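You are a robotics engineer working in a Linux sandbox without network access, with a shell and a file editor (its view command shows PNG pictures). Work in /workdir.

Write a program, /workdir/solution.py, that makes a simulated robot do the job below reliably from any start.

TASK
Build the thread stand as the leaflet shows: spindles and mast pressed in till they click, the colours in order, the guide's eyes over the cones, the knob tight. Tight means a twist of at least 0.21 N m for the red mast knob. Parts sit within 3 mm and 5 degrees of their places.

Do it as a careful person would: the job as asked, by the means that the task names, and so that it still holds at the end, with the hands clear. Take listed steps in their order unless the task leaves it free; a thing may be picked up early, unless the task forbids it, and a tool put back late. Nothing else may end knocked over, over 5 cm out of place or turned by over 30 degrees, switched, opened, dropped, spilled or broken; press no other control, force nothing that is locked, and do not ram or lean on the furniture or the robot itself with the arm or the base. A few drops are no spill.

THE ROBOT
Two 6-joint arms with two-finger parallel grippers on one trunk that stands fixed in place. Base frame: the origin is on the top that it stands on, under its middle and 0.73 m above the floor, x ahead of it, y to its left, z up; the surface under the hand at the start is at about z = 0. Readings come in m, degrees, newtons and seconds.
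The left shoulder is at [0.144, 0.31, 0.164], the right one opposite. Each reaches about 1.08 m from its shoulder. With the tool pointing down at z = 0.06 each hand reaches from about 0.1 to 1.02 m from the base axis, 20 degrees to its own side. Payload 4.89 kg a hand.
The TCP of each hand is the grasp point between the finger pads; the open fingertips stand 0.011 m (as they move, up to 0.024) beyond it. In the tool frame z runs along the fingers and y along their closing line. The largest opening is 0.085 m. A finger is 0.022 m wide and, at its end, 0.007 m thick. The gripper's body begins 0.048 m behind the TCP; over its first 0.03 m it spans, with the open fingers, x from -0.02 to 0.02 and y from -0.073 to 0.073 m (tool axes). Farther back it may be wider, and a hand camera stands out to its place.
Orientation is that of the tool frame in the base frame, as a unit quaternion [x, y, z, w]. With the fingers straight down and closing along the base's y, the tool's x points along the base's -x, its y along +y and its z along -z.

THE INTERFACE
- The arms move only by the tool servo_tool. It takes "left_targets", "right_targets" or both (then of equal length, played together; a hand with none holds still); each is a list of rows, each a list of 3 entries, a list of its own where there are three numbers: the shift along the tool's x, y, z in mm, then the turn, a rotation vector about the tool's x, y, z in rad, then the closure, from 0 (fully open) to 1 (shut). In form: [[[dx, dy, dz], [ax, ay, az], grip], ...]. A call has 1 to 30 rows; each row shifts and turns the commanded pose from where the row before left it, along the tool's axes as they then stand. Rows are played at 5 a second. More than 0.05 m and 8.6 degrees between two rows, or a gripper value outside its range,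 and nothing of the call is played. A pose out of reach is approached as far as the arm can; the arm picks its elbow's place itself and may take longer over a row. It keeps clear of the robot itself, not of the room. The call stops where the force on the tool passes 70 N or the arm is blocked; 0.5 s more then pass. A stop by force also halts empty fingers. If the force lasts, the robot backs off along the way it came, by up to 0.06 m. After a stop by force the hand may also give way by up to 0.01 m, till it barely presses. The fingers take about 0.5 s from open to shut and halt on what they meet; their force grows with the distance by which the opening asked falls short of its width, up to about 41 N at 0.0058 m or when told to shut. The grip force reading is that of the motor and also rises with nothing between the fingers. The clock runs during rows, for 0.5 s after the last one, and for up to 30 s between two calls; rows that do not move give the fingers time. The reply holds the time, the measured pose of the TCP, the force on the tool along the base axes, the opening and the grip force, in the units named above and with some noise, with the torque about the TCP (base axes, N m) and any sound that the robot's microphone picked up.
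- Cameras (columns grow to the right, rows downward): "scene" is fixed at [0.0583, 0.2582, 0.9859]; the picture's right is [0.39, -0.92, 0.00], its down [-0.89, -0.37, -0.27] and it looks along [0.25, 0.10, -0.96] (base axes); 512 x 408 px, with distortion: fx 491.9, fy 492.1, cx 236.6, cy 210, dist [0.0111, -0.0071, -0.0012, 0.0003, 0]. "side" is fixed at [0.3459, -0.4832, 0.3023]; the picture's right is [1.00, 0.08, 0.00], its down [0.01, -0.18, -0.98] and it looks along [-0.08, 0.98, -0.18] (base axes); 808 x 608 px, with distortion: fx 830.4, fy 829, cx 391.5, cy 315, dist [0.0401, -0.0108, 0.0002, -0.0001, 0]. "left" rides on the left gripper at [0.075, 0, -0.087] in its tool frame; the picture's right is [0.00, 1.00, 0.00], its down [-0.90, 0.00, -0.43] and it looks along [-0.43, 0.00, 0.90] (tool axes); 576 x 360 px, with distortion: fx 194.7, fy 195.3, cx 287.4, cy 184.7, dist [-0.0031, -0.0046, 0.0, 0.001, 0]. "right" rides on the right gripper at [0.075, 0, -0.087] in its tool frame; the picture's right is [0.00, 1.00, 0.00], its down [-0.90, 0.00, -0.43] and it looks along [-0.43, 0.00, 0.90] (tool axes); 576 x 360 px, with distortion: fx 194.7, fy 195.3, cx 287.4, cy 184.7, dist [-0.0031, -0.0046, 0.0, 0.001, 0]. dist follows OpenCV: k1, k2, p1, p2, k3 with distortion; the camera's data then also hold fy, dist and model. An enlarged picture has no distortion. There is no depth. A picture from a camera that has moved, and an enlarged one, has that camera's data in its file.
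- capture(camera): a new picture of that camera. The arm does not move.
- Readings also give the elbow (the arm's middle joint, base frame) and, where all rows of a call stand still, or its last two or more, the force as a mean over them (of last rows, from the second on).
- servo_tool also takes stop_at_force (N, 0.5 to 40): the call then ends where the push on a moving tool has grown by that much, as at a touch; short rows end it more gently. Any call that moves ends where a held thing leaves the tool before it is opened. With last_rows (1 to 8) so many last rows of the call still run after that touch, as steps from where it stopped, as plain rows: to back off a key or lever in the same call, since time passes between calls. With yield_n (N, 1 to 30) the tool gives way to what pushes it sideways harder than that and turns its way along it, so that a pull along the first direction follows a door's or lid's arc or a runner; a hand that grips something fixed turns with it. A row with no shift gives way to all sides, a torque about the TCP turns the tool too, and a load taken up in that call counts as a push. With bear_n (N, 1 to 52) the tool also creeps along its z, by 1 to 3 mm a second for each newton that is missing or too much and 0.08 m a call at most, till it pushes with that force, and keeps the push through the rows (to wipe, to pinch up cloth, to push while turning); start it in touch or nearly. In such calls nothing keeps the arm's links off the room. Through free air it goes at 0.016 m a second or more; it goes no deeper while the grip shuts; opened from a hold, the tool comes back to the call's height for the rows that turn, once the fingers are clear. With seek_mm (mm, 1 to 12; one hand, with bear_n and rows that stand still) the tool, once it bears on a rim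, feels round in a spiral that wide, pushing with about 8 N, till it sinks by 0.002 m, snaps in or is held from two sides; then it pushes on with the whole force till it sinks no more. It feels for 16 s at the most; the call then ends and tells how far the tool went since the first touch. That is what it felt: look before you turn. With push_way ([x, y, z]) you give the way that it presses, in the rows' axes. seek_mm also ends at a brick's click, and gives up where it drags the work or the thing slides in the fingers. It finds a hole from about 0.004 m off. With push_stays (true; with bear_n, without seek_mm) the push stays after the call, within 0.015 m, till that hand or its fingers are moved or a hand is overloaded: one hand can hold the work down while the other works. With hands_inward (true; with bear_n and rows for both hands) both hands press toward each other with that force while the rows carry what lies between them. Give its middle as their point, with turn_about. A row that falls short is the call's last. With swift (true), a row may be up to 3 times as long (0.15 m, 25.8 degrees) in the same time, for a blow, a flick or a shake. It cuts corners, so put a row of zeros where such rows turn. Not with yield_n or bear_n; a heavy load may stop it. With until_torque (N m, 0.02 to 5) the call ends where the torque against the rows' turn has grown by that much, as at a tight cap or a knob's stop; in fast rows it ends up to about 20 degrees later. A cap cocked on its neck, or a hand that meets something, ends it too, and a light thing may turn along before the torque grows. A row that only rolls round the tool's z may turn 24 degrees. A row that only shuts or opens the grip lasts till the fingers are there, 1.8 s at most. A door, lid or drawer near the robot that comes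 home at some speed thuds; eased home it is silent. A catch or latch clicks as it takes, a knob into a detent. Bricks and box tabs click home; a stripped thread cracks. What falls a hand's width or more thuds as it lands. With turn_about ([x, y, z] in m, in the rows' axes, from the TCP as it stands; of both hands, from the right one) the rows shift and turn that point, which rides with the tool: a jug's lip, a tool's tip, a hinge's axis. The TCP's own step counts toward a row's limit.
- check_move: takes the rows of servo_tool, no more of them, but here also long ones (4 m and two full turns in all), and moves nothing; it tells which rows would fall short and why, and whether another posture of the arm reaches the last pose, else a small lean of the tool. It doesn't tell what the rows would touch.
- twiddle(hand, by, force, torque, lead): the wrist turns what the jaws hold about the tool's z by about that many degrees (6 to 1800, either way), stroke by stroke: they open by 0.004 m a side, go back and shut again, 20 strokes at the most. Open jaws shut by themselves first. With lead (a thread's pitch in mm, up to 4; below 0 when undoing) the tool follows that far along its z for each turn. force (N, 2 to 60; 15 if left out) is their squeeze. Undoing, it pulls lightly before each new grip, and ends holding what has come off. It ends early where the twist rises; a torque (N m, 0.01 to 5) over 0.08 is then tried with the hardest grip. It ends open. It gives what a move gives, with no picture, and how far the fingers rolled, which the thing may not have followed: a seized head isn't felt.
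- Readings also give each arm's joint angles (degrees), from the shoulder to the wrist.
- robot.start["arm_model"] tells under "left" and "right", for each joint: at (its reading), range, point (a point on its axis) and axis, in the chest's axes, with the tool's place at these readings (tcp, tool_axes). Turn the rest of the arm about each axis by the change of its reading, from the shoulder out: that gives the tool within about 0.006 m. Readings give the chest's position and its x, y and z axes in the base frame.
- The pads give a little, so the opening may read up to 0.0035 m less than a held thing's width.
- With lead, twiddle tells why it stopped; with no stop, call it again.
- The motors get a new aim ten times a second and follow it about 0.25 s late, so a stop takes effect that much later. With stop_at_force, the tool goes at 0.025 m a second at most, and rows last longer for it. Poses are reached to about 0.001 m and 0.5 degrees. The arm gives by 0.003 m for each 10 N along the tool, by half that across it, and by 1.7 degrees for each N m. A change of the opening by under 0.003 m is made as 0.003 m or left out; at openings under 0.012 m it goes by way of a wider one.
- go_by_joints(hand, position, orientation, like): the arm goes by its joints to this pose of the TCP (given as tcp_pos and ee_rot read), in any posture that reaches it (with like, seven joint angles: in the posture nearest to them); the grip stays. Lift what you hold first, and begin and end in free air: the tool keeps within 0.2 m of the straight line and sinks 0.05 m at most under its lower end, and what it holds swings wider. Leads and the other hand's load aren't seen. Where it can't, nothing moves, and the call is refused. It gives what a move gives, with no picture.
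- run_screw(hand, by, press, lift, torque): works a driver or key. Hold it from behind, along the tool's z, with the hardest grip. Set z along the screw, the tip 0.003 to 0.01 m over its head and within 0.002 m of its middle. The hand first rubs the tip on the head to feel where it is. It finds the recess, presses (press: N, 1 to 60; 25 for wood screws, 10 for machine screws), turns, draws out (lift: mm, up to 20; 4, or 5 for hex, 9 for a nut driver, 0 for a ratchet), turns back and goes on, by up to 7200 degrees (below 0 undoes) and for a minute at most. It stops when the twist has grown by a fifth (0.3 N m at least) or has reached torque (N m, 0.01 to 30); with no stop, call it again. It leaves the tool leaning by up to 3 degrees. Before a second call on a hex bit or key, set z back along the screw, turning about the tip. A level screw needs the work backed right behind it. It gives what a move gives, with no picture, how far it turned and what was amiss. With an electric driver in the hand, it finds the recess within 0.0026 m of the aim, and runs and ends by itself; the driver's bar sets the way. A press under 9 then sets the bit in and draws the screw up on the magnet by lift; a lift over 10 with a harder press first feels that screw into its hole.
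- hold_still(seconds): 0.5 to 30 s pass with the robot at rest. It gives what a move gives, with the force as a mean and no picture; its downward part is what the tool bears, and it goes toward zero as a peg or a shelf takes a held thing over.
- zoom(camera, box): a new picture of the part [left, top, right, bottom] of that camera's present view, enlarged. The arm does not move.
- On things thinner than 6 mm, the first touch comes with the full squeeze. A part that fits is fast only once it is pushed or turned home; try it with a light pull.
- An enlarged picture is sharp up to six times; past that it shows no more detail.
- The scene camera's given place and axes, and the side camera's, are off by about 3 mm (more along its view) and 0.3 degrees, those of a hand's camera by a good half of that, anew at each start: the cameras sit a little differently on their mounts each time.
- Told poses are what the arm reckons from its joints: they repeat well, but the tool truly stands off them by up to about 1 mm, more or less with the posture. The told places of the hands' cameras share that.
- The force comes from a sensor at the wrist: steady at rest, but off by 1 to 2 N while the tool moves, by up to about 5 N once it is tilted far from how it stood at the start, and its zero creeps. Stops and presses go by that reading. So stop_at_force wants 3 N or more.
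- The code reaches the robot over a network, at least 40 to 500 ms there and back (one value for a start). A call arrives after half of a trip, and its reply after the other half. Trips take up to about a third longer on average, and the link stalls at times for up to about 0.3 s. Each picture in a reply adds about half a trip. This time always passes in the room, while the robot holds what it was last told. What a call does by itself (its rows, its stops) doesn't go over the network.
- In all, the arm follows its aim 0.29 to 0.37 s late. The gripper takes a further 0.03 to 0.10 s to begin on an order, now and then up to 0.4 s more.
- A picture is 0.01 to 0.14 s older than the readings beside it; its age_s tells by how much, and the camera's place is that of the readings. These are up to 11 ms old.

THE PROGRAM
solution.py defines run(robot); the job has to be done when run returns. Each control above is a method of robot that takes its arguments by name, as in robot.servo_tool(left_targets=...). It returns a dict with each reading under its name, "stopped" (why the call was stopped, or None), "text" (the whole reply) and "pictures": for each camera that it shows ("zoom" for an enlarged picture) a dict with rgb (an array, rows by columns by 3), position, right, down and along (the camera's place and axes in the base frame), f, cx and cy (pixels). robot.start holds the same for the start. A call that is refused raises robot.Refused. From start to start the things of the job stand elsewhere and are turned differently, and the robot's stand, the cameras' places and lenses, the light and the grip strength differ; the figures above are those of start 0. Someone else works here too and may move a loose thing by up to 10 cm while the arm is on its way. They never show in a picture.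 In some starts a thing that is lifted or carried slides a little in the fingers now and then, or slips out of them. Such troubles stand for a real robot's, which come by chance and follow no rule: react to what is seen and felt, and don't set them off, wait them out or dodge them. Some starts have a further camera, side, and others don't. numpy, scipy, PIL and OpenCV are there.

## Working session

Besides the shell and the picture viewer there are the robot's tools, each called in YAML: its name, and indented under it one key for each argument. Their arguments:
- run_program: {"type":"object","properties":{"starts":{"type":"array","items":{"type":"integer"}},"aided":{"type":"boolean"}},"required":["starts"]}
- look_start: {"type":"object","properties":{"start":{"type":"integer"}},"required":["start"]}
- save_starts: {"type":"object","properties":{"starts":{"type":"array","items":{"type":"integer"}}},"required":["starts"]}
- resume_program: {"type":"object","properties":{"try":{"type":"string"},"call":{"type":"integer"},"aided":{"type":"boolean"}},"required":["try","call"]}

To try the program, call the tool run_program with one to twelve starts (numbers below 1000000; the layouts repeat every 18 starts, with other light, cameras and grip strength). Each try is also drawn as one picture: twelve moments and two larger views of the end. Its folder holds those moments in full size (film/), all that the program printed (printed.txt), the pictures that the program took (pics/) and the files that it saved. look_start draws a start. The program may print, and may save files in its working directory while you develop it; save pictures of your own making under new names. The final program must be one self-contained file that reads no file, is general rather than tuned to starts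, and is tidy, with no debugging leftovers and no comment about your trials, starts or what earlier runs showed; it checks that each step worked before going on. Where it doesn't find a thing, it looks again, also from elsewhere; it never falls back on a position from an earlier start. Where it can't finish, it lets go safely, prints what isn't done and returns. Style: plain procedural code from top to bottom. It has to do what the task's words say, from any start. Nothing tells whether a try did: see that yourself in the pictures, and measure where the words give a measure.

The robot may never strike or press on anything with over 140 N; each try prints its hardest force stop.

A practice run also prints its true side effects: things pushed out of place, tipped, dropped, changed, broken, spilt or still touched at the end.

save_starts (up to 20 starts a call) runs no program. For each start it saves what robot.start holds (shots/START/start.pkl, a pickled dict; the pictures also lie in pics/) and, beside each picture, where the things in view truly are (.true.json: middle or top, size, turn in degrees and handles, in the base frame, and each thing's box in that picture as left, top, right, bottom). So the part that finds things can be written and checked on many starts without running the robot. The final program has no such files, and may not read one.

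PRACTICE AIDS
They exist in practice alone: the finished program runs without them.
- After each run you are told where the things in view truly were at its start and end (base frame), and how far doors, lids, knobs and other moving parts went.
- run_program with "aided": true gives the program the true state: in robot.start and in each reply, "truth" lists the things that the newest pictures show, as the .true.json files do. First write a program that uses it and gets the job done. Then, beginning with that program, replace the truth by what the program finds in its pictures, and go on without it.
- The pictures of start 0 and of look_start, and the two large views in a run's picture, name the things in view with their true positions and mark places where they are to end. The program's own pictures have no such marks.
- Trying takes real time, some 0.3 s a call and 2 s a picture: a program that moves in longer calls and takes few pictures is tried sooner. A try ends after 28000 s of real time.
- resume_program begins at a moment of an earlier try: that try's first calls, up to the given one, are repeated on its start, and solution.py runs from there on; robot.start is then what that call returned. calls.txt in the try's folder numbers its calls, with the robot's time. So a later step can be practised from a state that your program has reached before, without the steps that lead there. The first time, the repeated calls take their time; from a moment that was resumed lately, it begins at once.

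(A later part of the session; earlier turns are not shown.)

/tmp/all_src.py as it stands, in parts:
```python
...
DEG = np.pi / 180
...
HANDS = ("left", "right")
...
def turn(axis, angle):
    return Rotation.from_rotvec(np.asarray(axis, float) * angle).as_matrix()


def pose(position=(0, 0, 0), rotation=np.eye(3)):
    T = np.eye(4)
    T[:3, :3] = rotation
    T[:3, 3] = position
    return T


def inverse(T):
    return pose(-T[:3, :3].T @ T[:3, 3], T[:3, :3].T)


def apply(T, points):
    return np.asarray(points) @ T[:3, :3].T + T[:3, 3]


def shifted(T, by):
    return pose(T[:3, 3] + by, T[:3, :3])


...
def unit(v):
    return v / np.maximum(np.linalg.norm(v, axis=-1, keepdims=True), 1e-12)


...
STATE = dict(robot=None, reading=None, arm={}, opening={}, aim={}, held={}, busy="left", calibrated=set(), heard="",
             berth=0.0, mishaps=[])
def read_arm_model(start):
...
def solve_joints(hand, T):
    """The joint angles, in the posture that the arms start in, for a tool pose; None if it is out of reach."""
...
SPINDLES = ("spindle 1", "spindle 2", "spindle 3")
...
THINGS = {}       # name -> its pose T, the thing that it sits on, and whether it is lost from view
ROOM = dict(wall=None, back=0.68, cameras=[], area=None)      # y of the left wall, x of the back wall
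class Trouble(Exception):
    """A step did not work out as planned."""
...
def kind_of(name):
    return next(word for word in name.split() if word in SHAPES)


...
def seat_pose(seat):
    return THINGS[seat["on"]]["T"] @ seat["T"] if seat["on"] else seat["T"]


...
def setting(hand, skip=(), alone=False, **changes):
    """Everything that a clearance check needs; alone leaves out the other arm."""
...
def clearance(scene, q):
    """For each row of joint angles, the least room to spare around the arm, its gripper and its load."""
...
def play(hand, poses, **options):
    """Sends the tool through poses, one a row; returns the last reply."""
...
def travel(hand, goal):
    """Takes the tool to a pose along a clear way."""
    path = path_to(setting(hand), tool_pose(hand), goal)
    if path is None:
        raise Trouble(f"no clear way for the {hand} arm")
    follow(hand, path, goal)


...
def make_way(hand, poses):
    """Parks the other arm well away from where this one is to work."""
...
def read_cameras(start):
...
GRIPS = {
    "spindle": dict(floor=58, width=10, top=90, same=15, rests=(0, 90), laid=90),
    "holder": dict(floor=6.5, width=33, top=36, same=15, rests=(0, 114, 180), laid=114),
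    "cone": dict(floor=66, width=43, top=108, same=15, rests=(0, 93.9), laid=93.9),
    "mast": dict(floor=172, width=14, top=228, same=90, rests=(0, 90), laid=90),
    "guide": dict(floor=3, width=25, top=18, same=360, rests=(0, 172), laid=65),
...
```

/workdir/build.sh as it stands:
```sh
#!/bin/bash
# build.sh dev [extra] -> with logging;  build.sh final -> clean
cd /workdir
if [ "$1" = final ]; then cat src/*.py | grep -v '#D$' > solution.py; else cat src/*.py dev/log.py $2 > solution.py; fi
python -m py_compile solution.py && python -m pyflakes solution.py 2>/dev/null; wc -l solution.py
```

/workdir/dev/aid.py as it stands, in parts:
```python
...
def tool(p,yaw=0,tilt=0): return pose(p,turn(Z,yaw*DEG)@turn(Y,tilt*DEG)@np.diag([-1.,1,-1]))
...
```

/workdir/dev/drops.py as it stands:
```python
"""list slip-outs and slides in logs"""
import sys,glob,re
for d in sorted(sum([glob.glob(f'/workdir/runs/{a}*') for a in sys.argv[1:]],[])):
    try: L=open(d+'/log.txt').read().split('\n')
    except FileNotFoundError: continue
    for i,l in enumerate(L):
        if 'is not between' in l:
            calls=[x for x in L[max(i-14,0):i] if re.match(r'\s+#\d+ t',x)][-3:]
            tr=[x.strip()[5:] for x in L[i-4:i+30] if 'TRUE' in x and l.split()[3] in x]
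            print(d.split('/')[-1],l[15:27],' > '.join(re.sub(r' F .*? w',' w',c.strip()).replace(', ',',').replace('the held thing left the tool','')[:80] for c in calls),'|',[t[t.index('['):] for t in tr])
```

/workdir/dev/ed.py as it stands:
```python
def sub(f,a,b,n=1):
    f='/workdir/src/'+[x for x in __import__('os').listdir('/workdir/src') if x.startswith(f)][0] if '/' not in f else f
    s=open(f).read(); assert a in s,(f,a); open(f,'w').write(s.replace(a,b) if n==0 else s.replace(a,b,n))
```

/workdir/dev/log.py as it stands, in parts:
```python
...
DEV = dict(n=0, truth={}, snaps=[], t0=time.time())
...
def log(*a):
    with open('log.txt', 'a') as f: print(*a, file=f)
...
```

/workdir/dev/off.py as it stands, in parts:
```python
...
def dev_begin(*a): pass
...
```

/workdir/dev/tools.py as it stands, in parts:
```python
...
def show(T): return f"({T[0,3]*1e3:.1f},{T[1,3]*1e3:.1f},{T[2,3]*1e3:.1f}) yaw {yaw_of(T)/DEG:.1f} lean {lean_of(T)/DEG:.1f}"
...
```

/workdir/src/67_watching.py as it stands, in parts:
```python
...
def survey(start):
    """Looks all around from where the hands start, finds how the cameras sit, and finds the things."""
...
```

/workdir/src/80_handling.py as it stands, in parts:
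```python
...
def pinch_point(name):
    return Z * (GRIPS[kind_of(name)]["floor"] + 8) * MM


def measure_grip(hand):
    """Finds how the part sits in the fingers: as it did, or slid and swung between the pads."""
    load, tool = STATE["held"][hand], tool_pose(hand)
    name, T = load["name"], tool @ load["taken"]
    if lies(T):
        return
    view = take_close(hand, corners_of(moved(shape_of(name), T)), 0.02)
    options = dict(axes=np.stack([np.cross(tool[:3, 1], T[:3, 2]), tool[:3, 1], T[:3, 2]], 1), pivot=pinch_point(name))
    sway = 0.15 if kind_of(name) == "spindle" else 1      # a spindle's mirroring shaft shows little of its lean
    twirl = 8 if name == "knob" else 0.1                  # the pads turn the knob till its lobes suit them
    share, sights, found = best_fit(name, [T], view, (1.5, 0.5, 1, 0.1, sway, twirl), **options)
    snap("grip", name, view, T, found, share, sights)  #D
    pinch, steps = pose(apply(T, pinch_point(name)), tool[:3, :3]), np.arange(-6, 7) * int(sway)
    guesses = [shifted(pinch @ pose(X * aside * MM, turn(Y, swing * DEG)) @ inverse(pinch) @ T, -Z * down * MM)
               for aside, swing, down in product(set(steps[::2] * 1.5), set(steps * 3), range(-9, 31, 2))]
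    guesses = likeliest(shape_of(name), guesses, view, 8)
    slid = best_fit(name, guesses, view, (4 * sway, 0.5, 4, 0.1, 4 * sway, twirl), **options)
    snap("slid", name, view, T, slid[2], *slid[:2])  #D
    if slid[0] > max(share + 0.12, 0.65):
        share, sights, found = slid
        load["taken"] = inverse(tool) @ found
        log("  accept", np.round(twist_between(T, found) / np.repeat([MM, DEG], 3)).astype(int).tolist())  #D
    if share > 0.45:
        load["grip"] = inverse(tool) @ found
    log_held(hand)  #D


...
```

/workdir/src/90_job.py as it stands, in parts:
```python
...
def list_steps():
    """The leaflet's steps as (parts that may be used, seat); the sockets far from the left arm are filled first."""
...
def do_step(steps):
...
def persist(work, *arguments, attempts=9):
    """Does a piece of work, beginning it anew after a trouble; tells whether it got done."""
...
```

run_program:
  starts: [72,73,74,75,76,77,78,79,80,81,82,83]
  aided: true

```text
start 72: the program ran to its end; ended at 726 s after 396 calls; force stops 0; side effects: none; picture: runs/032_start72/film.png
truly, at the start (base frame, m): thread stand base middle [0.248, 0.332, 0.021], turned -16.0 degrees; black cone holder middle [0.188, 0.146, 0.018], turned 24.0 degrees; pink thread cone middle [0.484, 0.092, 0.054], turned 87.0 degrees; black cone holder middle [0.305, 0.145, 0.018], turned -95.0 degrees; cream thread cone middle [0.19, 0.036, 0.054], turned 170.0 degrees; black cone holder middle [0.432, 0.248, 0.018], turned -164.0 degrees; teal thread cone middle [0.399, 0.076, 0.054], turned 32.0 degrees; white thread guide middle [0.438, 0.407, 0.009], turned 86.0 degrees; steel spindle middle [0.181, 0.52, 0.055], turned -88.0 degrees; steel spindle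 middle [0.231, 0.522, 0.055], turned -88.0 degrees; steel spindle middle [0.281, 0.523, 0.055], turned -88.0 degrees; square mast middle [0.334, 0.525, 0.124], turned -88.0 degrees; red mast knob middle [0.291, 0.634, 0.01], turned -128.0 degrees; spindle block middle [0.256, 0.522, 0.017], turned -88.0 degrees; red drum middle [0.425, -0.05, 0.026], turned -90.0 degrees; thread stand leaflet middle [0.629, 0.35, 0.133], turned -90.0 degrees
truly, at the end (base frame, m): thread stand base middle [0.248, 0.332, 0.021], turned -15.0 degrees; black cone holder middle [0.176, 0.326, 0.052], turned -172.0 degrees; pink thread cone middle [0.176, 0.326, 0.092], turned 132.0 degrees; black cone holder middle [0.242, 0.308, 0.052], turned -80.0 degrees; cream thread cone middle [0.243, 0.308, 0.092], turned -146.0 degrees; black cone holder middle [0.308, 0.29, 0.052], turned -165.0 degrees; teal thread cone middle [0.309, 0.29, 0.092], turned 45.0 degrees; white thread guide middle [0.251, 0.341, 0.225], turned -15.0 degrees; steel spindle middle [0.176, 0.326, 0.061], turned -150.0 degrees; steel spindle middle [0.242, 0.308, 0.061], turned -151.0 degrees; steel spindle middle [0.307, 0.29, 0.061], turned -150.0 degrees; square mast middle [0.259, 0.37, 0.13], turned -15.0 degrees; red mast knob middle [0.259, 0.37, 0.244], turned -175.0 degrees; spindle block middle [0.256, 0.522, 0.017], turned -88.0 degrees; thread stand leaflet middle [0.629, 0.35, 0.133], turned -90.0 degrees
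The thread stand is built.

start 73: the program ran to its end; ended at 827 s after 416 calls; force stops 0; side effects: none; picture: runs/032_start73/film.png
truly, at the start (base frame, m): thread stand base middle [0.248, 0.2, 0.021], turned -90.0 degrees; black cone holder middle [0.112, 0.14, 0.018], turned 179.0 degrees; pink thread cone middle [0.411, -0.1, 0.054], turned -141.0 degrees; black cone holder middle [0.26, -0.054, 0.018], turned 3.0 degrees; cream thread cone middle [0.243, 0.025, 0.054], turned 112.0 degrees; black cone holder middle [0.387, 0.07, 0.018], turned -67.0 degrees; teal thread cone middle [0.134, 0.032, 0.054], turned -54.0 degrees; white thread guide middle [0.395, 0.209, 0.009], turned 112.0 degrees; steel spindle middle [0.249, 0.371, 0.055], turned -92.0 degrees; steel spindle middle [0.299, 0.369, 0.055], turned -92.0 degrees; steel spindle middle [0.349, 0.368, 0.055], turned -92.0 degrees; square mast middle [0.402, 0.366, 0.124], turned -92.0 degrees; red mast knob middle [0.343, 0.444, 0.01], turned -12.0 degrees; thread stand leaflet middle [0.579, 0.2, 0.133], turned -90.0 degrees; spindle block middle [0.324, 0.368, 0.017], turned -92.0 degrees; red drum middle [0.375, -0.2, 0.026], turned -90.0 degrees
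truly, at the end (base frame, m): thread stand base middle [0.247, 0.2, 0.021], turned -90.0 degrees; black cone holder middle [0.223, 0.268, 0.052], turned -167.0 degrees; pink thread cone middle [0.223, 0.268, 0.092], turned -108.0 degrees; black cone holder middle [0.223, 0.132, 0.052], turned 17.0 degrees; cream thread cone middle [0.224, 0.201, 0.092], turned 112.0 degrees; black cone holder middle [0.223, 0.2, 0.052], turned -48.0 degrees; teal thread cone middle [0.223, 0.132, 0.092], turned -61.0 degrees; white thread guide middle [0.257, 0.2, 0.225], turned -90.0 degrees; steel spindle middle [0.223, 0.268, 0.061], turned -120.0 degrees; steel spindle middle [0.223, 0.2, 0.061], turned -75.0 degrees; steel spindle middle [0.223, 0.132, 0.061], turned -40.0 degrees; square mast middle [0.287, 0.2, 0.13], turned -90.0 degrees; red mast knob middle [0.287, 0.2, 0.244], turned -51.0 degrees; thread stand leaflet middle [0.579, 0.2, 0.133], turned -90.0 degrees
the holder 1 is not between the fingers
The thread stand is built.

start 74: the program ran to its end; ended at 796 s after 423 calls; force stops 0; side effects: none; picture: runs/032_start74/film.png
truly, at the start (base frame, m): thread stand base middle [0.301, 0.244, 0.021], turned -89.0 degrees; black cone holder middle [0.307, 0.03, 0.018], turned -79.0 degrees; pink thread cone middle [0.47, -0.005, 0.054], turned 168.0 degrees; black cone holder middle [0.163, 0.301, 0.018], turned -111.0 degrees; cream thread cone middle [0.122, 0.09, 0.054], turned -78.0 degrees; black cone holder middle [0.461, 0.101, 0.018], turned -78.0 degrees; teal thread cone middle [0.301, -0.061, 0.054], turned 0.0 degrees; white thread guide middle [0.441, 0.247, 0.009], turned -82.0 degrees; steel spindle middle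 [0.198, 0.425, 0.055], turned -98.0 degrees; steel spindle middle [0.248, 0.417, 0.055], turned -98.0 degrees; steel spindle middle [0.297, 0.41, 0.055], turned -98.0 degrees; square mast middle [0.349, 0.402, 0.124], turned -98.0 degrees; red mast knob middle [0.474, 0.505, 0.01], turned 108.0 degrees; spindle block middle [0.272, 0.414, 0.017], turned -98.0 degrees; thread stand leaflet middle [0.618, 0.259, 0.133], turned -91.0 degrees; red drum middle [0.425, -0.15, 0.026], turned -90.0 degrees
truly, at the end (base frame, m): thread stand base middle [0.301, 0.244, 0.021], turned -89.0 degrees; black cone holder middle [0.277, 0.244, 0.052], turned -64.0 degrees; pink thread cone middle [0.276, 0.313, 0.092], turned -161.0 degrees; black cone holder middle [0.276, 0.312, 0.052], turned -95.0 degrees; cream thread cone middle [0.277, 0.244, 0.092], turned -76.0 degrees; black cone holder middle [0.279, 0.176, 0.052], turned -63.0 degrees; teal thread cone middle [0.279, 0.176, 0.092], turned 18.0 degrees; white thread guide middle [0.311, 0.244, 0.225], turned -89.0 degrees; steel spindle middle [0.276, 0.312, 0.061], turned -104.0 degrees; steel spindle middle [0.277, 0.244, 0.061], turned -97.0 degrees; steel spindle middle [0.278, 0.176, 0.061], turned -107.0 degrees; square mast middle [0.341, 0.245, 0.13], turned -89.0 degrees; red mast knob middle [0.341, 0.245, 0.244], turned 102.0 degrees; thread stand leaflet middle [0.618, 0.259, 0.133], turned -91.0 degrees; spindle block middle [0.272, 0.412, 0.017], turned -99.0 degrees
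the knob is not where it was
The thread stand is built.

start 75: the program ran to its end; ended at 751 s after 388 calls; force stops 0; side effects: none; picture: runs/032_start75/film.png
truly, at the start (base frame, m): thread stand base middle [0.273, 0.35, 0.021], turned 76.0 degrees; black cone holder middle [0.164, 0.177, 0.018], turned 70.0 degrees; pink thread cone middle [0.442, 0.207, 0.054], turned -60.0 degrees; black cone holder middle [0.353, 0.183, 0.018], turned -99.0 degrees; cream thread cone middle [0.261, 0.151, 0.054], turned -134.0 degrees; black cone holder middle [0.468, 0.088, 0.018], turned -178.0 degrees; teal thread cone middle [0.052, 0.152, 0.054], turned 117.0 degrees; white thread guide middle [0.451, 0.391, 0.009], turned -95.0 degrees; steel spindle middle [0.255, 0.558, 0.055], turned -94.0 degrees; steel spindle middle [0.305, 0.555, 0.055], turned -94.0 degrees; steel spindle middle [0.354, 0.551, 0.055], turned -94.0 degrees; square mast middle [0.407, 0.547, 0.124], turned -94.0 degrees; red mast knob middle [0.407, 0.625, 0.01], turned 83.0 degrees; spindle block middle [0.33, 0.553, 0.017], turned -94.0 degrees; red drum middle [0.425, -0.05, 0.026], turned -90.0 degrees; blue tape roll middle [0.29, -0.05, 0.024], turned -90.0 degrees
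truly, at the end (base frame, m): thread stand base middle [0.273, 0.351, 0.021], turned 76.0 degrees; black cone holder middle [0.297, 0.345, 0.052], turned 115.0 degrees; pink thread cone middle [0.28, 0.278, 0.092], turned -44.0 degrees; black cone holder middle [0.313, 0.41, 0.052], turned 82.0 degrees; cream thread cone middle [0.296, 0.344, 0.092], turned -104.0 degrees; black cone holder middle [0.28, 0.279, 0.052], turned -167.0 degrees; teal thread cone middle [0.313, 0.41, 0.092], turned -152.0 degrees; white thread guide middle [0.263, 0.353, 0.225], turned 76.0 degrees; steel spindle middle [0.296, 0.345, 0.061], turned -149.0 degrees; steel spindle middle [0.313, 0.41, 0.061], turned -119.0 degrees; steel spindle middle [0.28, 0.279, 0.061], turned -179.0 degrees; square mast middle [0.234, 0.36, 0.13], turned -104.0 degrees; red mast knob middle [0.234, 0.36, 0.244], turned -147.0 degrees; spindle block middle [0.33, 0.553, 0.017], turned -94.0 degrees; thread stand leaflet middle [0.619, 0.306, 0.133], turned -89.0 degrees
The thread stand is built.

start 76: the program ran to its end; ended at 692 s after 380 calls; force stops 0; side effects: none; picture: runs/032_start76/film.png
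truly, at the start (base frame, m): thread stand base middle [0.305, 0.254, 0.021], turned -90.0 degrees; black cone holder middle [0.174, 0.047, 0.018], turned 161.0 degrees; pink thread cone middle [0.446, 0.091, 0.054], turned -19.0 degrees; black cone holder middle [0.415, -0.014, 0.018], turned 74.0 degrees; cream thread cone middle [0.354, 0.096, 0.054], turned -21.0 degrees; black cone holder middle [0.192, 0.207, 0.018], turned -10.0 degrees; teal thread cone middle [0.087, 0.131, 0.054], turned -149.0 degrees; white thread guide middle [0.44, 0.231, 0.009], turned -90.0 degrees; steel spindle middle [0.294, 0.436, 0.055], turned -85.0 degrees; steel spindle middle [0.344, 0.441, 0.055], turned -85.0 degrees; steel spindle middle [0.394, 0.445, 0.055], turned -85.0 degrees; square mast middle [0.446, 0.45, 0.124], turned -85.0 degrees; red mast knob middle [0.203, 0.294, 0.01], turned -3.0 degrees; spindle block middle [0.369, 0.443, 0.017], turned -85.0 degrees; red drum middle [0.425, -0.15, 0.026], turned -90.0 degrees; thread stand leaflet middle [0.61, 0.229, 0.133], turned -92.0 degrees
truly, at the end (base frame, m): thread stand base middle [0.305, 0.254, 0.021], turned -90.0 degrees; black cone holder middle [0.281, 0.254, 0.052], turned -155.0 degrees; pink thread cone middle [0.282, 0.323, 0.092], turned 10.0 degrees; black cone holder middle [0.28, 0.186, 0.052], turned 88.0 degrees; cream thread cone middle [0.282, 0.254, 0.092], turned -7.0 degrees; black cone holder middle [0.282, 0.323, 0.052], turned 51.0 degrees; teal thread cone middle [0.281, 0.186, 0.092], turned -120.0 degrees; white thread guide middle [0.315, 0.254, 0.225], turned -90.0 degrees; steel spindle middle [0.281, 0.322, 0.061], turned -106.0 degrees; steel spindle middle [0.281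, 0.254, 0.061], turned -120.0 degrees; steel spindle middle [0.28, 0.186, 0.061], turned -121.0 degrees; square mast middle [0.345, 0.254, 0.13], turned -90.0 degrees; red mast knob middle [0.345, 0.254, 0.244], turned -131.0 degrees; thread stand leaflet middle [0.61, 0.229, 0.133], turned -92.0 degrees; spindle block middle [0.369, 0.443, 0.017], turned -85.0 degrees
The thread stand is built.

start 77: the program ran to its end; ended at 724 s after 394 calls; force stops 0; side effects: none; picture: runs/032_start77/film.png
truly, at the start (base frame, m): thread stand base middle [0.267, 0.289, 0.021], turned 172.0 degrees; black cone holder middle [0.359, 0.035, 0.018], turned -85.0 degrees; pink thread cone middle [0.471, 0.024, 0.054], turned 143.0 degrees; black cone holder middle [0.095, 0.163, 0.018], turned -135.0 degrees; cream thread cone middle [0.289, 0.134, 0.054], turned 66.0 degrees; black cone holder middle [0.451, 0.12, 0.018], turned -142.0 degrees; teal thread cone middle [0.161, 0.018, 0.054], turned 138.0 degrees; white thread guide middle [0.453, 0.26, 0.009], turned -79.0 degrees; steel spindle middle [0.248, 0.49, 0.055], turned -117.0 degrees; steel spindle middle [0.293, 0.468, 0.055], turned -117.0 degrees; steel spindle middle [0.337, 0.446, 0.055], turned -117.0 degrees; square mast middle [0.385, 0.422, 0.124], turned -117.0 degrees; red mast knob middle [0.486, 0.489, 0.01], turned 174.0 degrees; spindle block middle [0.315, 0.457, 0.017], turned -117.0 degrees; thread stand leaflet middle [0.626, 0.245, 0.133], turned -91.0 degrees; red drum middle [0.425, -0.15, 0.026], turned -90.0 degrees
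truly, at the end (base frame, m): thread stand base middle [0.267, 0.288, 0.021], turned 172.0 degrees; black cone holder middle [0.271, 0.313, 0.052], turned -49.0 degrees; pink thread cone middle [0.338, 0.303, 0.092], turned -179.0 degrees; black cone holder middle [0.203, 0.322, 0.052], turned -83.0 degrees; cream thread cone middle [0.271, 0.313, 0.092], turned 104.0 degrees; black cone holder middle [0.338, 0.303, 0.052], turned -120.0 degrees; teal thread cone middle [0.204, 0.322, 0.092], turned -170.0 degrees; white thread guide middle [0.266, 0.279, 0.225], turned 172.0 degrees; steel spindle middle [0.203, 0.322, 0.061], turned -143.0 degrees; steel spindle middle [0.27, 0.313, 0.061], turned -162.0 degrees; steel spindle middle [0.338, 0.303, 0.061], turned -143.0 degrees; square mast middle [0.261, 0.249, 0.13], turned 172.0 degrees; red mast knob middle [0.261, 0.249, 0.244], turned -164.0 degrees
The thread stand is built.

start 78: the program ran to its end; ended at 670 s after 390 calls; force stops 0; side effects: none; picture: runs/032_start78/film.png
truly, at the start (base frame, m): thread stand base middle [0.234, 0.253, 0.021], turned 167.0 degrees; black cone holder middle [0.22, 0.1, 0.018], turned 112.0 degrees; pink thread cone middle [0.457, -0.042, 0.054], turned -121.0 degrees; black cone holder middle [0.312, 0.044, 0.018], turned -101.0 degrees; cream thread cone middle [0.262, -0.032, 0.054], turned 91.0 degrees; black cone holder middle [0.422, 0.099, 0.018], turned 91.0 degrees; teal thread cone middle [0.131, 0.001, 0.054], turned 161.0 degrees; white thread guide middle [0.44, 0.25, 0.009], turned -88.0 degrees; steel spindle middle [0.268, 0.396, 0.055], turned -78.0 degrees; steel spindle middle [0.317, 0.407, 0.055], turned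 -78.0 degrees; steel spindle middle [0.366, 0.417, 0.055], turned -78.0 degrees; square mast middle [0.417, 0.429, 0.124], turned -78.0 degrees; red mast knob middle [0.402, 0.523, 0.01], turned 57.0 degrees; spindle block middle [0.341, 0.412, 0.017], turned -78.0 degrees; thread stand leaflet middle [0.614, 0.225, 0.133], turned -93.0 degrees; red drum middle [0.425, -0.15, 0.026], turned -90.0 degrees
truly, at the end (base frame, m): thread stand base middle [0.234, 0.253, 0.021], turned 167.0 degrees; black cone holder middle [0.173, 0.292, 0.052], turned 114.0 degrees; pink thread cone middle [0.306, 0.262, 0.092], turned -89.0 degrees; black cone holder middle [0.24, 0.277, 0.052], turned -82.0 degrees; cream thread cone middle [0.239, 0.277, 0.092], turned 108.0 degrees; black cone holder middle [0.306, 0.262, 0.052], turned 108.0 degrees; teal thread cone middle [0.173, 0.292, 0.092], turned 171.0 degrees; white thread guide middle [0.232, 0.244, 0.225], turned 167.0 degrees; steel spindle middle [0.173, 0.292, 0.061], turned -102.0 degrees; steel spindle middle [0.239, 0.277, 0.061], turned -103.0 degrees; steel spindle middle [0.306, 0.262, 0.061], turned -117.0 degrees; square mast middle [0.225, 0.215, 0.13], turned 77.0 degrees; red mast knob middle [0.225, 0.215, 0.244], turned 26.0 degrees
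the holder 2 is not where it was
The thread stand is built.

start 79: the program ran to its end; ended at 750 s after 409 calls; force stops 0; side effects: none; picture: runs/032_start79/film.png
truly, at the start (base frame, m): thread stand base middle [0.234, 0.232, 0.021], turned 9.0 degrees; black cone holder middle [0.253, 0.074, 0.018], turned -124.0 degrees; pink thread cone middle [0.494, -0.035, 0.054], turned -159.0 degrees; black cone holder middle [0.356, 0.02, 0.018], turned 173.0 degrees; cream thread cone middle [0.28, -0.038, 0.054], turned 89.0 degrees; black cone holder middle [0.454, 0.124, 0.018], turned -109.0 degrees; teal thread cone middle [0.068, 0.082, 0.054], turned 76.0 degrees; white thread guide middle [0.435, 0.282, 0.009], turned -96.0 degrees; steel spindle middle [0.235, 0.48, 0.055], turned -95.0 degrees; steel spindle middle [0.285, 0.475, 0.055], turned -95.0 degrees; steel spindle middle [0.335, 0.471, 0.055], turned -95.0 degrees; square mast middle [0.387, 0.466, 0.124], turned -95.0 degrees; red mast knob middle [0.29, 0.382, 0.01], turned -148.0 degrees; spindle block middle [0.31, 0.473, 0.017], turned -95.0 degrees; red drum middle [0.425, -0.15, 0.026], turned -90.0 degrees; thread stand leaflet middle [0.631, 0.288, 0.133], turned -90.0 degrees
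truly, at the end (base frame, m): thread stand base middle [0.234, 0.232, 0.021], turned 9.0 degrees; black cone holder middle [0.171, 0.197, 0.052], turned 142.0 degrees; pink thread cone middle [0.171, 0.197, 0.092], turned -119.0 degrees; black cone holder middle [0.306, 0.22, 0.052], turned -163.0 degrees; cream thread cone middle [0.238, 0.208, 0.092], turned 113.0 degrees; black cone holder middle [0.238, 0.208, 0.052], turned -112.0 degrees; teal thread cone middle [0.306, 0.22, 0.092], turned 56.0 degrees; white thread guide middle [0.233, 0.242, 0.225], turned 9.0 degrees; steel spindle middle [0.171, 0.197, 0.061], turned -125.0 degrees; steel spindle middle [0.238, 0.208, 0.061], turned -171.0 degrees; steel spindle middle [0.305, 0.219, 0.061], turned -155.0 degrees; square mast middle [0.228, 0.271, 0.13], turned -80.0 degrees; red mast knob middle [0.228, 0.271, 0.244], turned 63.0 degrees
The thread stand is built.

start 80: the program ran to its end; ended at 802 s after 423 calls; force stops 0; side effects: none; picture: runs/032_start80/film.png
truly, at the start (base frame, m): thread stand base middle [0.326, 0.336, 0.021], turned -91.0 degrees; black cone holder middle [0.052, 0.225, 0.018], turned 137.0 degrees; pink thread cone middle [0.37, 0.128, 0.054], turned -14.0 degrees; black cone holder middle [0.462, 0.079, 0.018], turned 147.0 degrees; cream thread cone middle [0.259, 0.149, 0.054], turned 7.0 degrees; black cone holder middle [0.208, 0.359, 0.018], turned 96.0 degrees; teal thread cone middle [0.607, 0.086, 0.054], turned -176.0 degrees; white thread guide middle [0.458, 0.446, 0.009], turned 85.0 degrees; steel spindle middle [0.158, 0.575, 0.055], turned -94.0 degrees; steel spindle middle [0.208, 0.571, 0.055], turned -94.0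 degrees; steel spindle middle [0.258, 0.568, 0.055], turned -94.0 degrees; square mast middle [0.311, 0.564, 0.124], turned -94.0 degrees; red mast knob middle [0.447, 0.596, 0.01], turned -6.0 degrees; red drum middle [0.425, -0.05, 0.026], turned -90.0 degrees; thread stand leaflet middle [0.63, 0.361, 0.133], turned -90.0 degrees; blue tape roll middle [0.29, -0.05, 0.024], turned -90.0 degrees
truly, at the end (base frame, m): thread stand base middle [0.326, 0.336, 0.021], turned -91.0 degrees; black cone holder middle [0.302, 0.337, 0.052], turned -164.0 degrees; pink thread cone middle [0.304, 0.404, 0.092], turned -83.0 degrees; black cone holder middle [0.3, 0.269, 0.052], turned 176.0 degrees; cream thread cone middle [0.302, 0.337, 0.092], turned 7.0 degrees; black cone holder middle [0.304, 0.405, 0.052], turned 95.0 degrees; teal thread cone middle [0.3, 0.269, 0.092], turned -153.0 degrees; white thread guide middle [0.336, 0.336, 0.225], turned -92.0 degrees; steel spindle middle [0.303, 0.404, 0.061], turned -173.0 degrees; steel spindle middle [0.302, 0.336, 0.061], turned -167.0 degrees; steel spindle middle [0.3, 0.268, 0.061], turned -175.0 degrees; square mast middle [0.366, 0.335, 0.13], turned 178.0 degrees; red mast knob middle [0.366, 0.335, 0.244], turned 12.0 degrees; thread stand leaflet middle [0.63, 0.361, 0.133], turned -90.0 degrees; spindle block middle [0.233, 0.57, 0.017], turned -94.0 degrees
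the cream cone is not between the fingers
the pink cone is not between the fingers
The thread stand is built.

start 81: the program ran to its end; ended at 835 s after 435 calls; force stops 0; side effects: none; picture: runs/032_start81/film.png
truly, at the start (base frame, m): thread stand base middle [0.278, 0.223, 0.021], turned -91.0 degrees; black cone holder middle [0.114, 0.078, 0.018], turned 11.0 degrees; pink thread cone middle [0.465, -0.067, 0.054], turned 50.0 degrees; black cone holder middle [0.109, 0.201, 0.018], turned 153.0 degrees; cream thread cone middle [0.274, -0.009, 0.054], turned 155.0 degrees; black cone holder middle [0.396, 0.062, 0.018], turned -157.0 degrees; teal thread cone middle [0.213, -0.094, 0.054], turned 169.0 degrees; white thread guide middle [0.402, 0.209, 0.009], turned 90.0 degrees; steel spindle middle [0.237, 0.393, 0.055], turned -71.0 degrees; steel spindle middle [0.285, 0.41, 0.055], turned -71.0 degrees; steel spindle middle [0.332, 0.426, 0.055], turned -71.0 degrees; square mast middle [0.382, 0.444, 0.124], turned -71.0 degrees; red mast knob middle [0.083, 0.283, 0.01], turned 112.0 degrees; spindle block middle [0.308, 0.418, 0.017], turned -71.0 degrees; thread stand leaflet middle [0.579, 0.2, 0.133], turned -90.0 degrees; red drum middle [0.375, -0.2, 0.026], turned -90.0 degrees
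truly, at the end (base frame, m): thread stand base middle [0.278, 0.223, 0.021], turned -91.0 degrees; black cone holder middle [0.254, 0.223, 0.052], turned 41.0 degrees; pink thread cone middle [0.254, 0.29, 0.092], turned 106.0 degrees; black cone holder middle [0.254, 0.291, 0.052], turned -139.0 degrees; cream thread cone middle [0.254, 0.223, 0.092], turned -115.0 degrees; black cone holder middle [0.253, 0.155, 0.052], turned -158.0 degrees; teal thread cone middle [0.254, 0.155, 0.092], turned -151.0 degrees; white thread guide middle [0.288, 0.223, 0.225], turned -91.0 degrees; steel spindle middle [0.255, 0.291, 0.061], turned -106.0 degrees; steel spindle middle [0.254, 0.223, 0.061], turned -61.0 degrees; steel spindle middle [0.253, 0.155, 0.061], turned -61.0 degrees; square mast middle [0.318, 0.222, 0.13], turned 89.0 degrees; red mast knob middle [0.318, 0.222, 0.244], turned 73.0 degrees; thread stand leaflet middle [0.579, 0.2, 0.133], turned -90.0 degrees; spindle block middle [0.308, 0.418, 0.017], turned -71.0 degrees
the holder 2 is not between the fingers
the mast does not sit where it was put
The thread stand is built.

start 82: the program ran to its end; ended at 264 s after 166 calls; force stops 0; side effects: none; picture: runs/032_start82/film.png
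truly, at the start (base frame, m): thread stand base middle [0.262, 0.25, 0.021], turned -63.0 degrees; black cone holder middle [0.169, 0.061, 0.018], turned 77.0 degrees; pink thread cone middle [0.544, -0.006, 0.054], turned -157.0 degrees; black cone holder middle [0.42, 0.169, 0.018], turned 124.0 degrees; cream thread cone middle [0.185, -0.031, 0.054], turned 48.0 degrees; black cone holder middle [0.42, -0.004, 0.018], turned -82.0 degrees; teal thread cone middle [0.335, -0.042, 0.054], turned -57.0 degrees; white thread guide middle [0.443, 0.328, 0.009], turned -100.0 degrees; steel spindle middle [0.276, 0.473, 0.055], turned -92.0 degrees; steel spindle middle [0.326, 0.471, 0.055], turned -92.0 degrees; steel spindle middle [0.376, 0.469, 0.055], turned -92.0 degrees; square mast middle [0.429, 0.467, 0.124], turned -92.0 degrees; red mast knob middle [0.208, 0.444, 0.01], turned -42.0 degrees; spindle block middle [0.351, 0.47, 0.017], turned -92.0 degrees; red drum middle [0.425, -0.15, 0.026], turned -90.0 degrees; blue tape roll middle [0.29, -0.15, 0.024], turned -90.0 degrees
truly, at the end (base frame, m): thread stand base middle [0.262, 0.25, 0.021], turned -63.0 degrees; black cone holder middle [0.169, 0.061, 0.018], turned 77.0 degrees; pink thread cone middle [0.544, -0.006, 0.054], turned -157.0 degrees; black cone holder middle [0.42, 0.169, 0.018], turned 124.0 degrees; cream thread cone middle [0.185, -0.031, 0.054], turned 48.0 degrees; black cone holder middle [0.42, -0.004, 0.018], turned -82.0 degrees; teal thread cone middle [0.335, -0.042, 0.054], turned -57.0 degrees; white thread guide middle [0.443, 0.328, 0.009], turned -100.0 degrees; steel spindle middle [0.142, 0.398, 0.005], turned -34.0 degrees; steel spindle middle [0.24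, 0.239, 0.061], turned -94.0 degrees; steel spindle middle [0.271, 0.178, 0.061], turned -86.0 degrees; square mast middle [0.429, 0.467, 0.124], turned -92.0 degrees; red mast knob middle [0.346, 0.076, 0.01], turned -69.0 degrees; blue tape roll middle [0.29, -0.15, 0.024], turned -90.0 degrees; spindle block middle [0.351, 0.47, 0.017], turned -92.0 degrees
the spindle 1 is not between the fingers
there is no way to move the spindle 1
there is no way to move the spindle 1
there is no way to move the spindle 1
there is no way to move the spindle 1
there is no way to move the spindle 1
there is no way to move the spindle 1
there is no way to move the spindle 1
there is no way to move the spindle 1
Not done: spindle, holder, holder, holder, cone, cone, cone, mast, guide, knob

start 83: the program ran to its end; ended at 777 s after 387 calls; force stops 0; side effects: none; picture: runs/032_start83/film.png
truly, at the start (base frame, m): thread stand base middle [0.311, 0.257, 0.021], turned -95.0 degrees; black cone holder middle [0.149, 0.26, 0.018], turned -108.0 degrees; pink thread cone middle [0.482, -0.018, 0.054], turned -138.0 degrees; black cone holder middle [0.126, 0.152, 0.018], turned 175.0 degrees; cream thread cone middle [0.188, 0.076, 0.054], turned 81.0 degrees; black cone holder middle [0.451, 0.084, 0.018], turned -105.0 degrees; teal thread cone middle [0.325, 0.047, 0.054], turned 128.0 degrees; white thread guide middle [0.458, 0.268, 0.009], turned -87.0 degrees; steel spindle middle [0.291, 0.46, 0.055], turned -100.0 degrees; steel spindle middle [0.34, 0.451, 0.055], turned -100.0 degrees; steel spindle middle [0.39, 0.442, 0.055], turned -100.0 degrees; square mast middle [0.442, 0.432, 0.124], turned -100.0 degrees; red mast knob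 middle [0.457, 0.543, 0.01], turned -69.0 degrees; spindle block middle [0.365, 0.446, 0.017], turned -100.0 degrees; red drum middle [0.425, -0.15, 0.026], turned -90.0 degrees; thread stand leaflet middle [0.627, 0.265, 0.133], turned -91.0 degrees
truly, at the end (base frame, m): thread stand base middle [0.311, 0.257, 0.021], turned -95.0 degrees; black cone holder middle [0.292, 0.327, 0.052], turned -74.0 degrees; pink thread cone middle [0.292, 0.327, 0.092], turned -98.0 degrees; black cone holder middle [0.286, 0.26, 0.052], turned -146.0 degrees; cream thread cone middle [0.286, 0.259, 0.092], turned 114.0 degrees; black cone holder middle [0.281, 0.192, 0.052], turned -95.0 degrees; teal thread cone middle [0.281, 0.192, 0.092], turned 140.0 degrees; white thread guide middle [0.32, 0.257, 0.225], turned -95.0 degrees; steel spindle middle [0.292, 0.327, 0.061], turned -140.0 degrees; steel spindle middle [0.286, 0.259, 0.061], turned -140.0 degrees; steel spindle middle [0.281, 0.192, 0.061], turned -154.0 degrees; square mast middle [0.35, 0.254, 0.13], turned -95.0 degrees; red mast knob middle [0.35, 0.254, 0.244], turned -10.0 degrees; thread stand leaflet middle [0.627, 0.265, 0.133], turned -91.0 degrees; spindle block middle [0.365, 0.447, 0.017], turned -101.0 degrees
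The thread stand is built.
```

```bash
cd /workdir; python dev/sum.py 032 560; python dev/drops.py 032 | cut -c1-520
```

```text
start72 t726 L0 L0|sp3 L15 *|sp2 L15 *|sp1 L30 *|ho3 L0|ho1 L15|ho2 R0 R0|te R0|cr R0|pi R0|ma R30 *25|gu R0|kn R0 tq-0.33 => The thread stand is built.
start73 t826 |sp3 L15 L15 *|sp2 L15 *|sp1 L15 *|ho3 L30|ho1 L30 LEFT#140 !!#140[the holder 1 is not between the fingers]|ho1 L30 low70 felt68x2|ho2 L30 low33 felt31x2|te R0 R0|cr R0|pi R0|ma R15 *15|gu R0|kn R15 held[0,-1,-1]t4/0.5 R0 tq-0.28 => The thread stand is built.
start74 t796 |sp3 R15 R15 SLID [0, 1, -21, 0, 0, 0] *|sp2 R0 g#64:spin.58/0.5 SLID [0, 0, -21, 0, 0, 0] *|sp1 R15 *|ho2 R0|ho1 R0|ho3 R15 low70 felt66x1|te R0 low3|cr R0|pi R0|ma R15 g#264:mast.59/0.4 SLID [0, -3, -30, -1, 0, 0] held[-1,1,-8]t0/1.4 held[-1,-1,-8]t2/1.8 held[-1,-2,-8]t0/0.3 low9 felt9x31 low8 * low8|gu R0|kn L30 L30 R0 !!#379[the knob is not where it was]|kn R0 low3 felt1x1 tq-0.34 => The thread stand is built.
start75 t751 |sp3 L15 L15 *|sp2 L0 *|sp1 L0 *|ho2 L0|ho1 L0|ho3 L15|pi L0|te L15|cr L0|ma L0 *25 L30|gu L0|kn R0 R0 tq-0.33 => The thread stand is built.
start76 t692 |sp3 L15 L15 *|sp2 L0 *|sp1 L15 *|ho2 L0|ho1 L0|ho3 L15|te L15|cr L0|pi L0|ma L15 *25|gu L15|kn R30 R30 R0 low3 tq-0.32 => The thread stand is built.
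start77 t724 |sp3 L15 L15 low7 felt3x2 *|sp2 L0 SLID [1, 1, -19, 0, 0, 0] *|sp1 L15 *|ho1 L0|ho2 L15|ho3 L30|pi L0|cr L0|te L15|ma L15 *25|gu L0|kn R30 R30 R0 low4 felt1x4 tq-0.25 => The thread stand is built.
start78 t670 |sp3 L15 L15 *|sp2 L0 *|sp1 R0 R0 *|ho1 R0|ho2 R0 !!#144[the holder 2 is not where it was]|ho2 R0 low70 felt67x1|ho3 R0 low30 felt26x1|pi R0|cr R0|te R0|ma R30 *|gu R0|kn R30 R0 tq-0.32 => The thread stand is built.
start79 t750 |sp3 L15 L15 *|sp2 L0 *|sp1 L15 low15 felt13x1 *|ho3 L30 low70 felt68x2|ho1 L0|ho2 L30 low70 felt67x3|te R0 R0|cr R0|pi R0|ma R30 l#278:mast.57/0.9 *25|gu R0 low16 felt13x1|kn R15 R0 low4 felt1x5 tq-0.27 => The thread stand is built.
start80 t802 |sp3 L15 L15 *|sp2 L0 *|sp1 L15 *|ho1 L0|ho2 L30 low22|ho3 R0 R0|te R0|cr R0 LEFT#228 !!#228[the cream cone is not between the fingers]|cr R0|pi R15 heard: thud#265 LEFT#265 !!#265[the pink cone is not between the fingers]|pi R15|ma L0 *25|gu L0|kn L30 R0 low4 felt2x2 tq-0.39 => The thread stand is built.
start81 t835 |sp3 L15 L15 *|sp2 L15 *|sp1 L15 low16 felt13x1 *|ho1 L30|ho3 L30|ho2 L30 LEFT#168 !!#168[the holder 2 is not between the fingers]|ho2 L30|te L15 g#221:teal.52/0.9 SLID [1, 0, -9, 0, -1, 0]|cr L15|pi L0|ma R30 R30 l#313:base.59/1.0 l#314:mast.41/0.9 !!#312[the mast does not sit where it was put] l#332:mast.48/0.9|ma *35|gu R15|kn R15 R0 tq-0.4 => The thread stand is built.
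start82 t264 R15 R15|sp3 R15 low15 felt12x1 *|sp2 R15 low16 felt13x1 *|sp1 R15 heard: thud#118 LEFT#118 !!#118[the spindle 1 is not between the fingers] Fspindle10.60[141,399,5]l90->0.74[142,398,5]l90#164|sp1 !!#164[there is no way to move the spindle 1]|sp1 !!#164[there is no way to move the spindle 1]|sp1 !!#164[there is no way to move the spindle 1]|sp1 !!#164[there is no way to move the spindle 1]|sp1 !!#164[there is no way to move the spindle 1]|sp1 !!#164[there is no way to move the spindle 1]|sp1 !!#164[there is no way to move the spindle 1]|sp1 !!#164[there i => Not done: spindle, holder, holder, holder, cone, cone, cone,
start83 t777 |sp3 L15 L15 *|sp2 L0 *|sp1 L0 *|ho2 L0|ho1 L15|ho3 L30|te L0|cr L0|pi L0|ma L15 *25|gu L15|kn L30 R0 R0 low4 felt2x5 tq-0.34 => The thread stand is built.
032_start73 holder 1 is  #138 t249 l n11 {'stop_at_force': 5} [393.0,64.9,32.3] w51.1 > #139 t251 l n1  [392.7,65.2,32.5] w33.5 > #140 t253 l n5  [392.8,65.4,71.4] w0.0 ['stopped in row 5 (left hand): '] | ['[0.384, 0.073, 0.018] -63.0 0', '[0.384, 0.074, 0.058] -63.0 0', '[0.222, 0.199, 0.158] -48.0 0']
032_start80 cream cone i #226 t373 r n1  [259.1,149.4,88.6] w61.6 > #227 t376 r n1  [259.1,149.4,88.6] w43.3 > #228 t377 r n5  [260.0,149.3,128.4] w32.4 ['stopped in row 5 (right hand): '] | ['[0.259, 0.149, 0.095] 8.0 0', '[0.302, 0.337, 0.196] 7.0 0', '[0.302, 0.337, 0.166] 7.0 0']
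032_start80 pink cone is #261 t420 r n1  [374.0,129.8,90.3] w42.5 > #262 t422 r n5  [373.9,129.7,130.8] w42.5 > #265 t426 r n21  [372.9,180.3,269.7] w0.0 ['heard: thud','stopped in row 8 (righ | ['[0.373, 0.13, 0.054] -22.0 0', '[0.302, 0.405, 0.195] -83.0 0']
032_start81 holder 2 is  #166 t281 l n11 {'stop_at_force': 5} [115.6,196.6,32.3] w51.2 > #167 t283 l n1  [115.7,196.6,32.5] w34.0 > #168 t285 l n5  [116.2,197.1,72.3] w2.4 ['stopped in row 5 (left hand): '] | ['[0.112, 0.204, 0.018] 166.0 0', '[0.112, 0.204, 0.058] 166.0 0', '[0.254, 0.291, 0.16] -149.0 0']
032_start82 spindle 1 is #114 t200 r n1  [277.5,469.3,94.8] w9.9 > #115 t201 r n5  [276.9,469.2,134.8] w9.9 > #118 t205 r n13  [219.2,315.0,228.1] w0.0 ['heard: thud','stopped in row 10 (rig | ['[0.185, 0.359, 0.006] -41.0 89', '[0.158, 0.384, 0.005] -41.0 90', '[0.142, 0.399, 0.005] -34.0 90']
```

```bash
cd /workdir && python - <<'E'
exec(open('dev/ed.py').read())
sub('80','''    pinch, steps = pose(apply(T, pinch_point(name)), tool[:3, :3]), np.arange(-6, 7) * int(sway)
''','''    pinch, steps = pose(apply(T, pinch_point(name)), tool[:3, :3]), np.arange(-6, 7) * int(sway)
    downs = np.arange(-9, GRIPS[kind_of(name)]["top"] - GRIPS[kind_of(name)]["floor"] - 2, 2)
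''')
sub('80','set(steps * 3), range(-9, 31, 2))]','set(steps * 3), downs)]')
E
cat > dev/x15.py <<'E'

# forced drops of spindles along their way in practice, to try the recovery
DROP = dict(n={}, rng=None, way={})
_carry_over = carry_over
def carry_over(hand, seat):
    load = STATE['held'][hand]; name = load['name']; rng = DROP['rng']
    a = DROP['way'].setdefault(name, THINGS[name]['T'][:3, 3])
    if seat['on'] == 'base' and DROP['n'].get(name, 0) < 3:
        for _ in range(300):
            p = (a + (seat_pose(seat)[:3, 3] - a) * np.clip(rng.uniform(-.1, 1), 0, 1)) * [1, 1, 0]
            T = pose(p + Z * rng.uniform(.11, .14), turn(unit(np.r_[rng.normal(size=2), 0]), 4 * DEG) @ turn(Z, rng.uniform(0, 7)))
            G = T @ inverse(load['grip']); q = solve_joints(hand, G)
            if q is None or clearance(dict(setting(hand, alone=True), opening=.07), q)[0] < .01: continue
            try: make_way(hand, [G]); travel(hand, G)
            except Trouble as t:
                if hand not in STATE['held']: raise
                continue
            DROP['n'][name] = DROP['n'].get(name, 0) + 1; del STATE['held'][hand]; log('DROP', name, show(T))
            STATE['opening'][hand] = .03
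            way = unit(np.r_[(seat_pose(seat)[:3, 3] - a)[:2], 0]) * .008
            play(hand, [shifted(G, way * i) for i in (1, 2, 3)])
            THINGS[name] = dict(T=T, on=None, lost=True)
            raise Trouble('dropped ' + name)
    return _carry_over(hand, seat)
def one(steps):
    try: do_step(steps)
    except Trouble as t:
        if 'no way to move' in str(t) or 'nowhere' in str(t):
            log('!! GAVE UP', t); name = steps[0][0][0]
            with open('gave.pkl', 'ab') as f: pickle.dump(dict(name=name, things={k: dict(v) for k, v in THINGS.items()}, room=dict(ROOM), truth=DEV.get('last')), f)
            if THINGS[name]['lost']: del THINGS[name]
        else: raise
def run(robot):
    dev_begin(robot)
    STATE.update(robot=robot, reading=robot.start, opening={hand: 0.085 for hand in HANDS})
    read_arm_model(robot.start); read_cameras(robot.start); survey(robot.start)
    DROP['rng'] = np.random.default_rng(int(robot.start['pictures']['scene']['position'][0] * 1e5) % 1000)
    global print
    print = lambda *a, _p=print, **k: _p(*a, **k) if k else None
    for name, (_, seat) in zip(SPINDLES[::-1], list_steps()):
        persist(one, [((name,), seat)])
        if STATE['held']: break
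    persist(withdraw, attempts=2)
E
./build.sh dev dev/x15.py
```

```text
2314 solution.py
```

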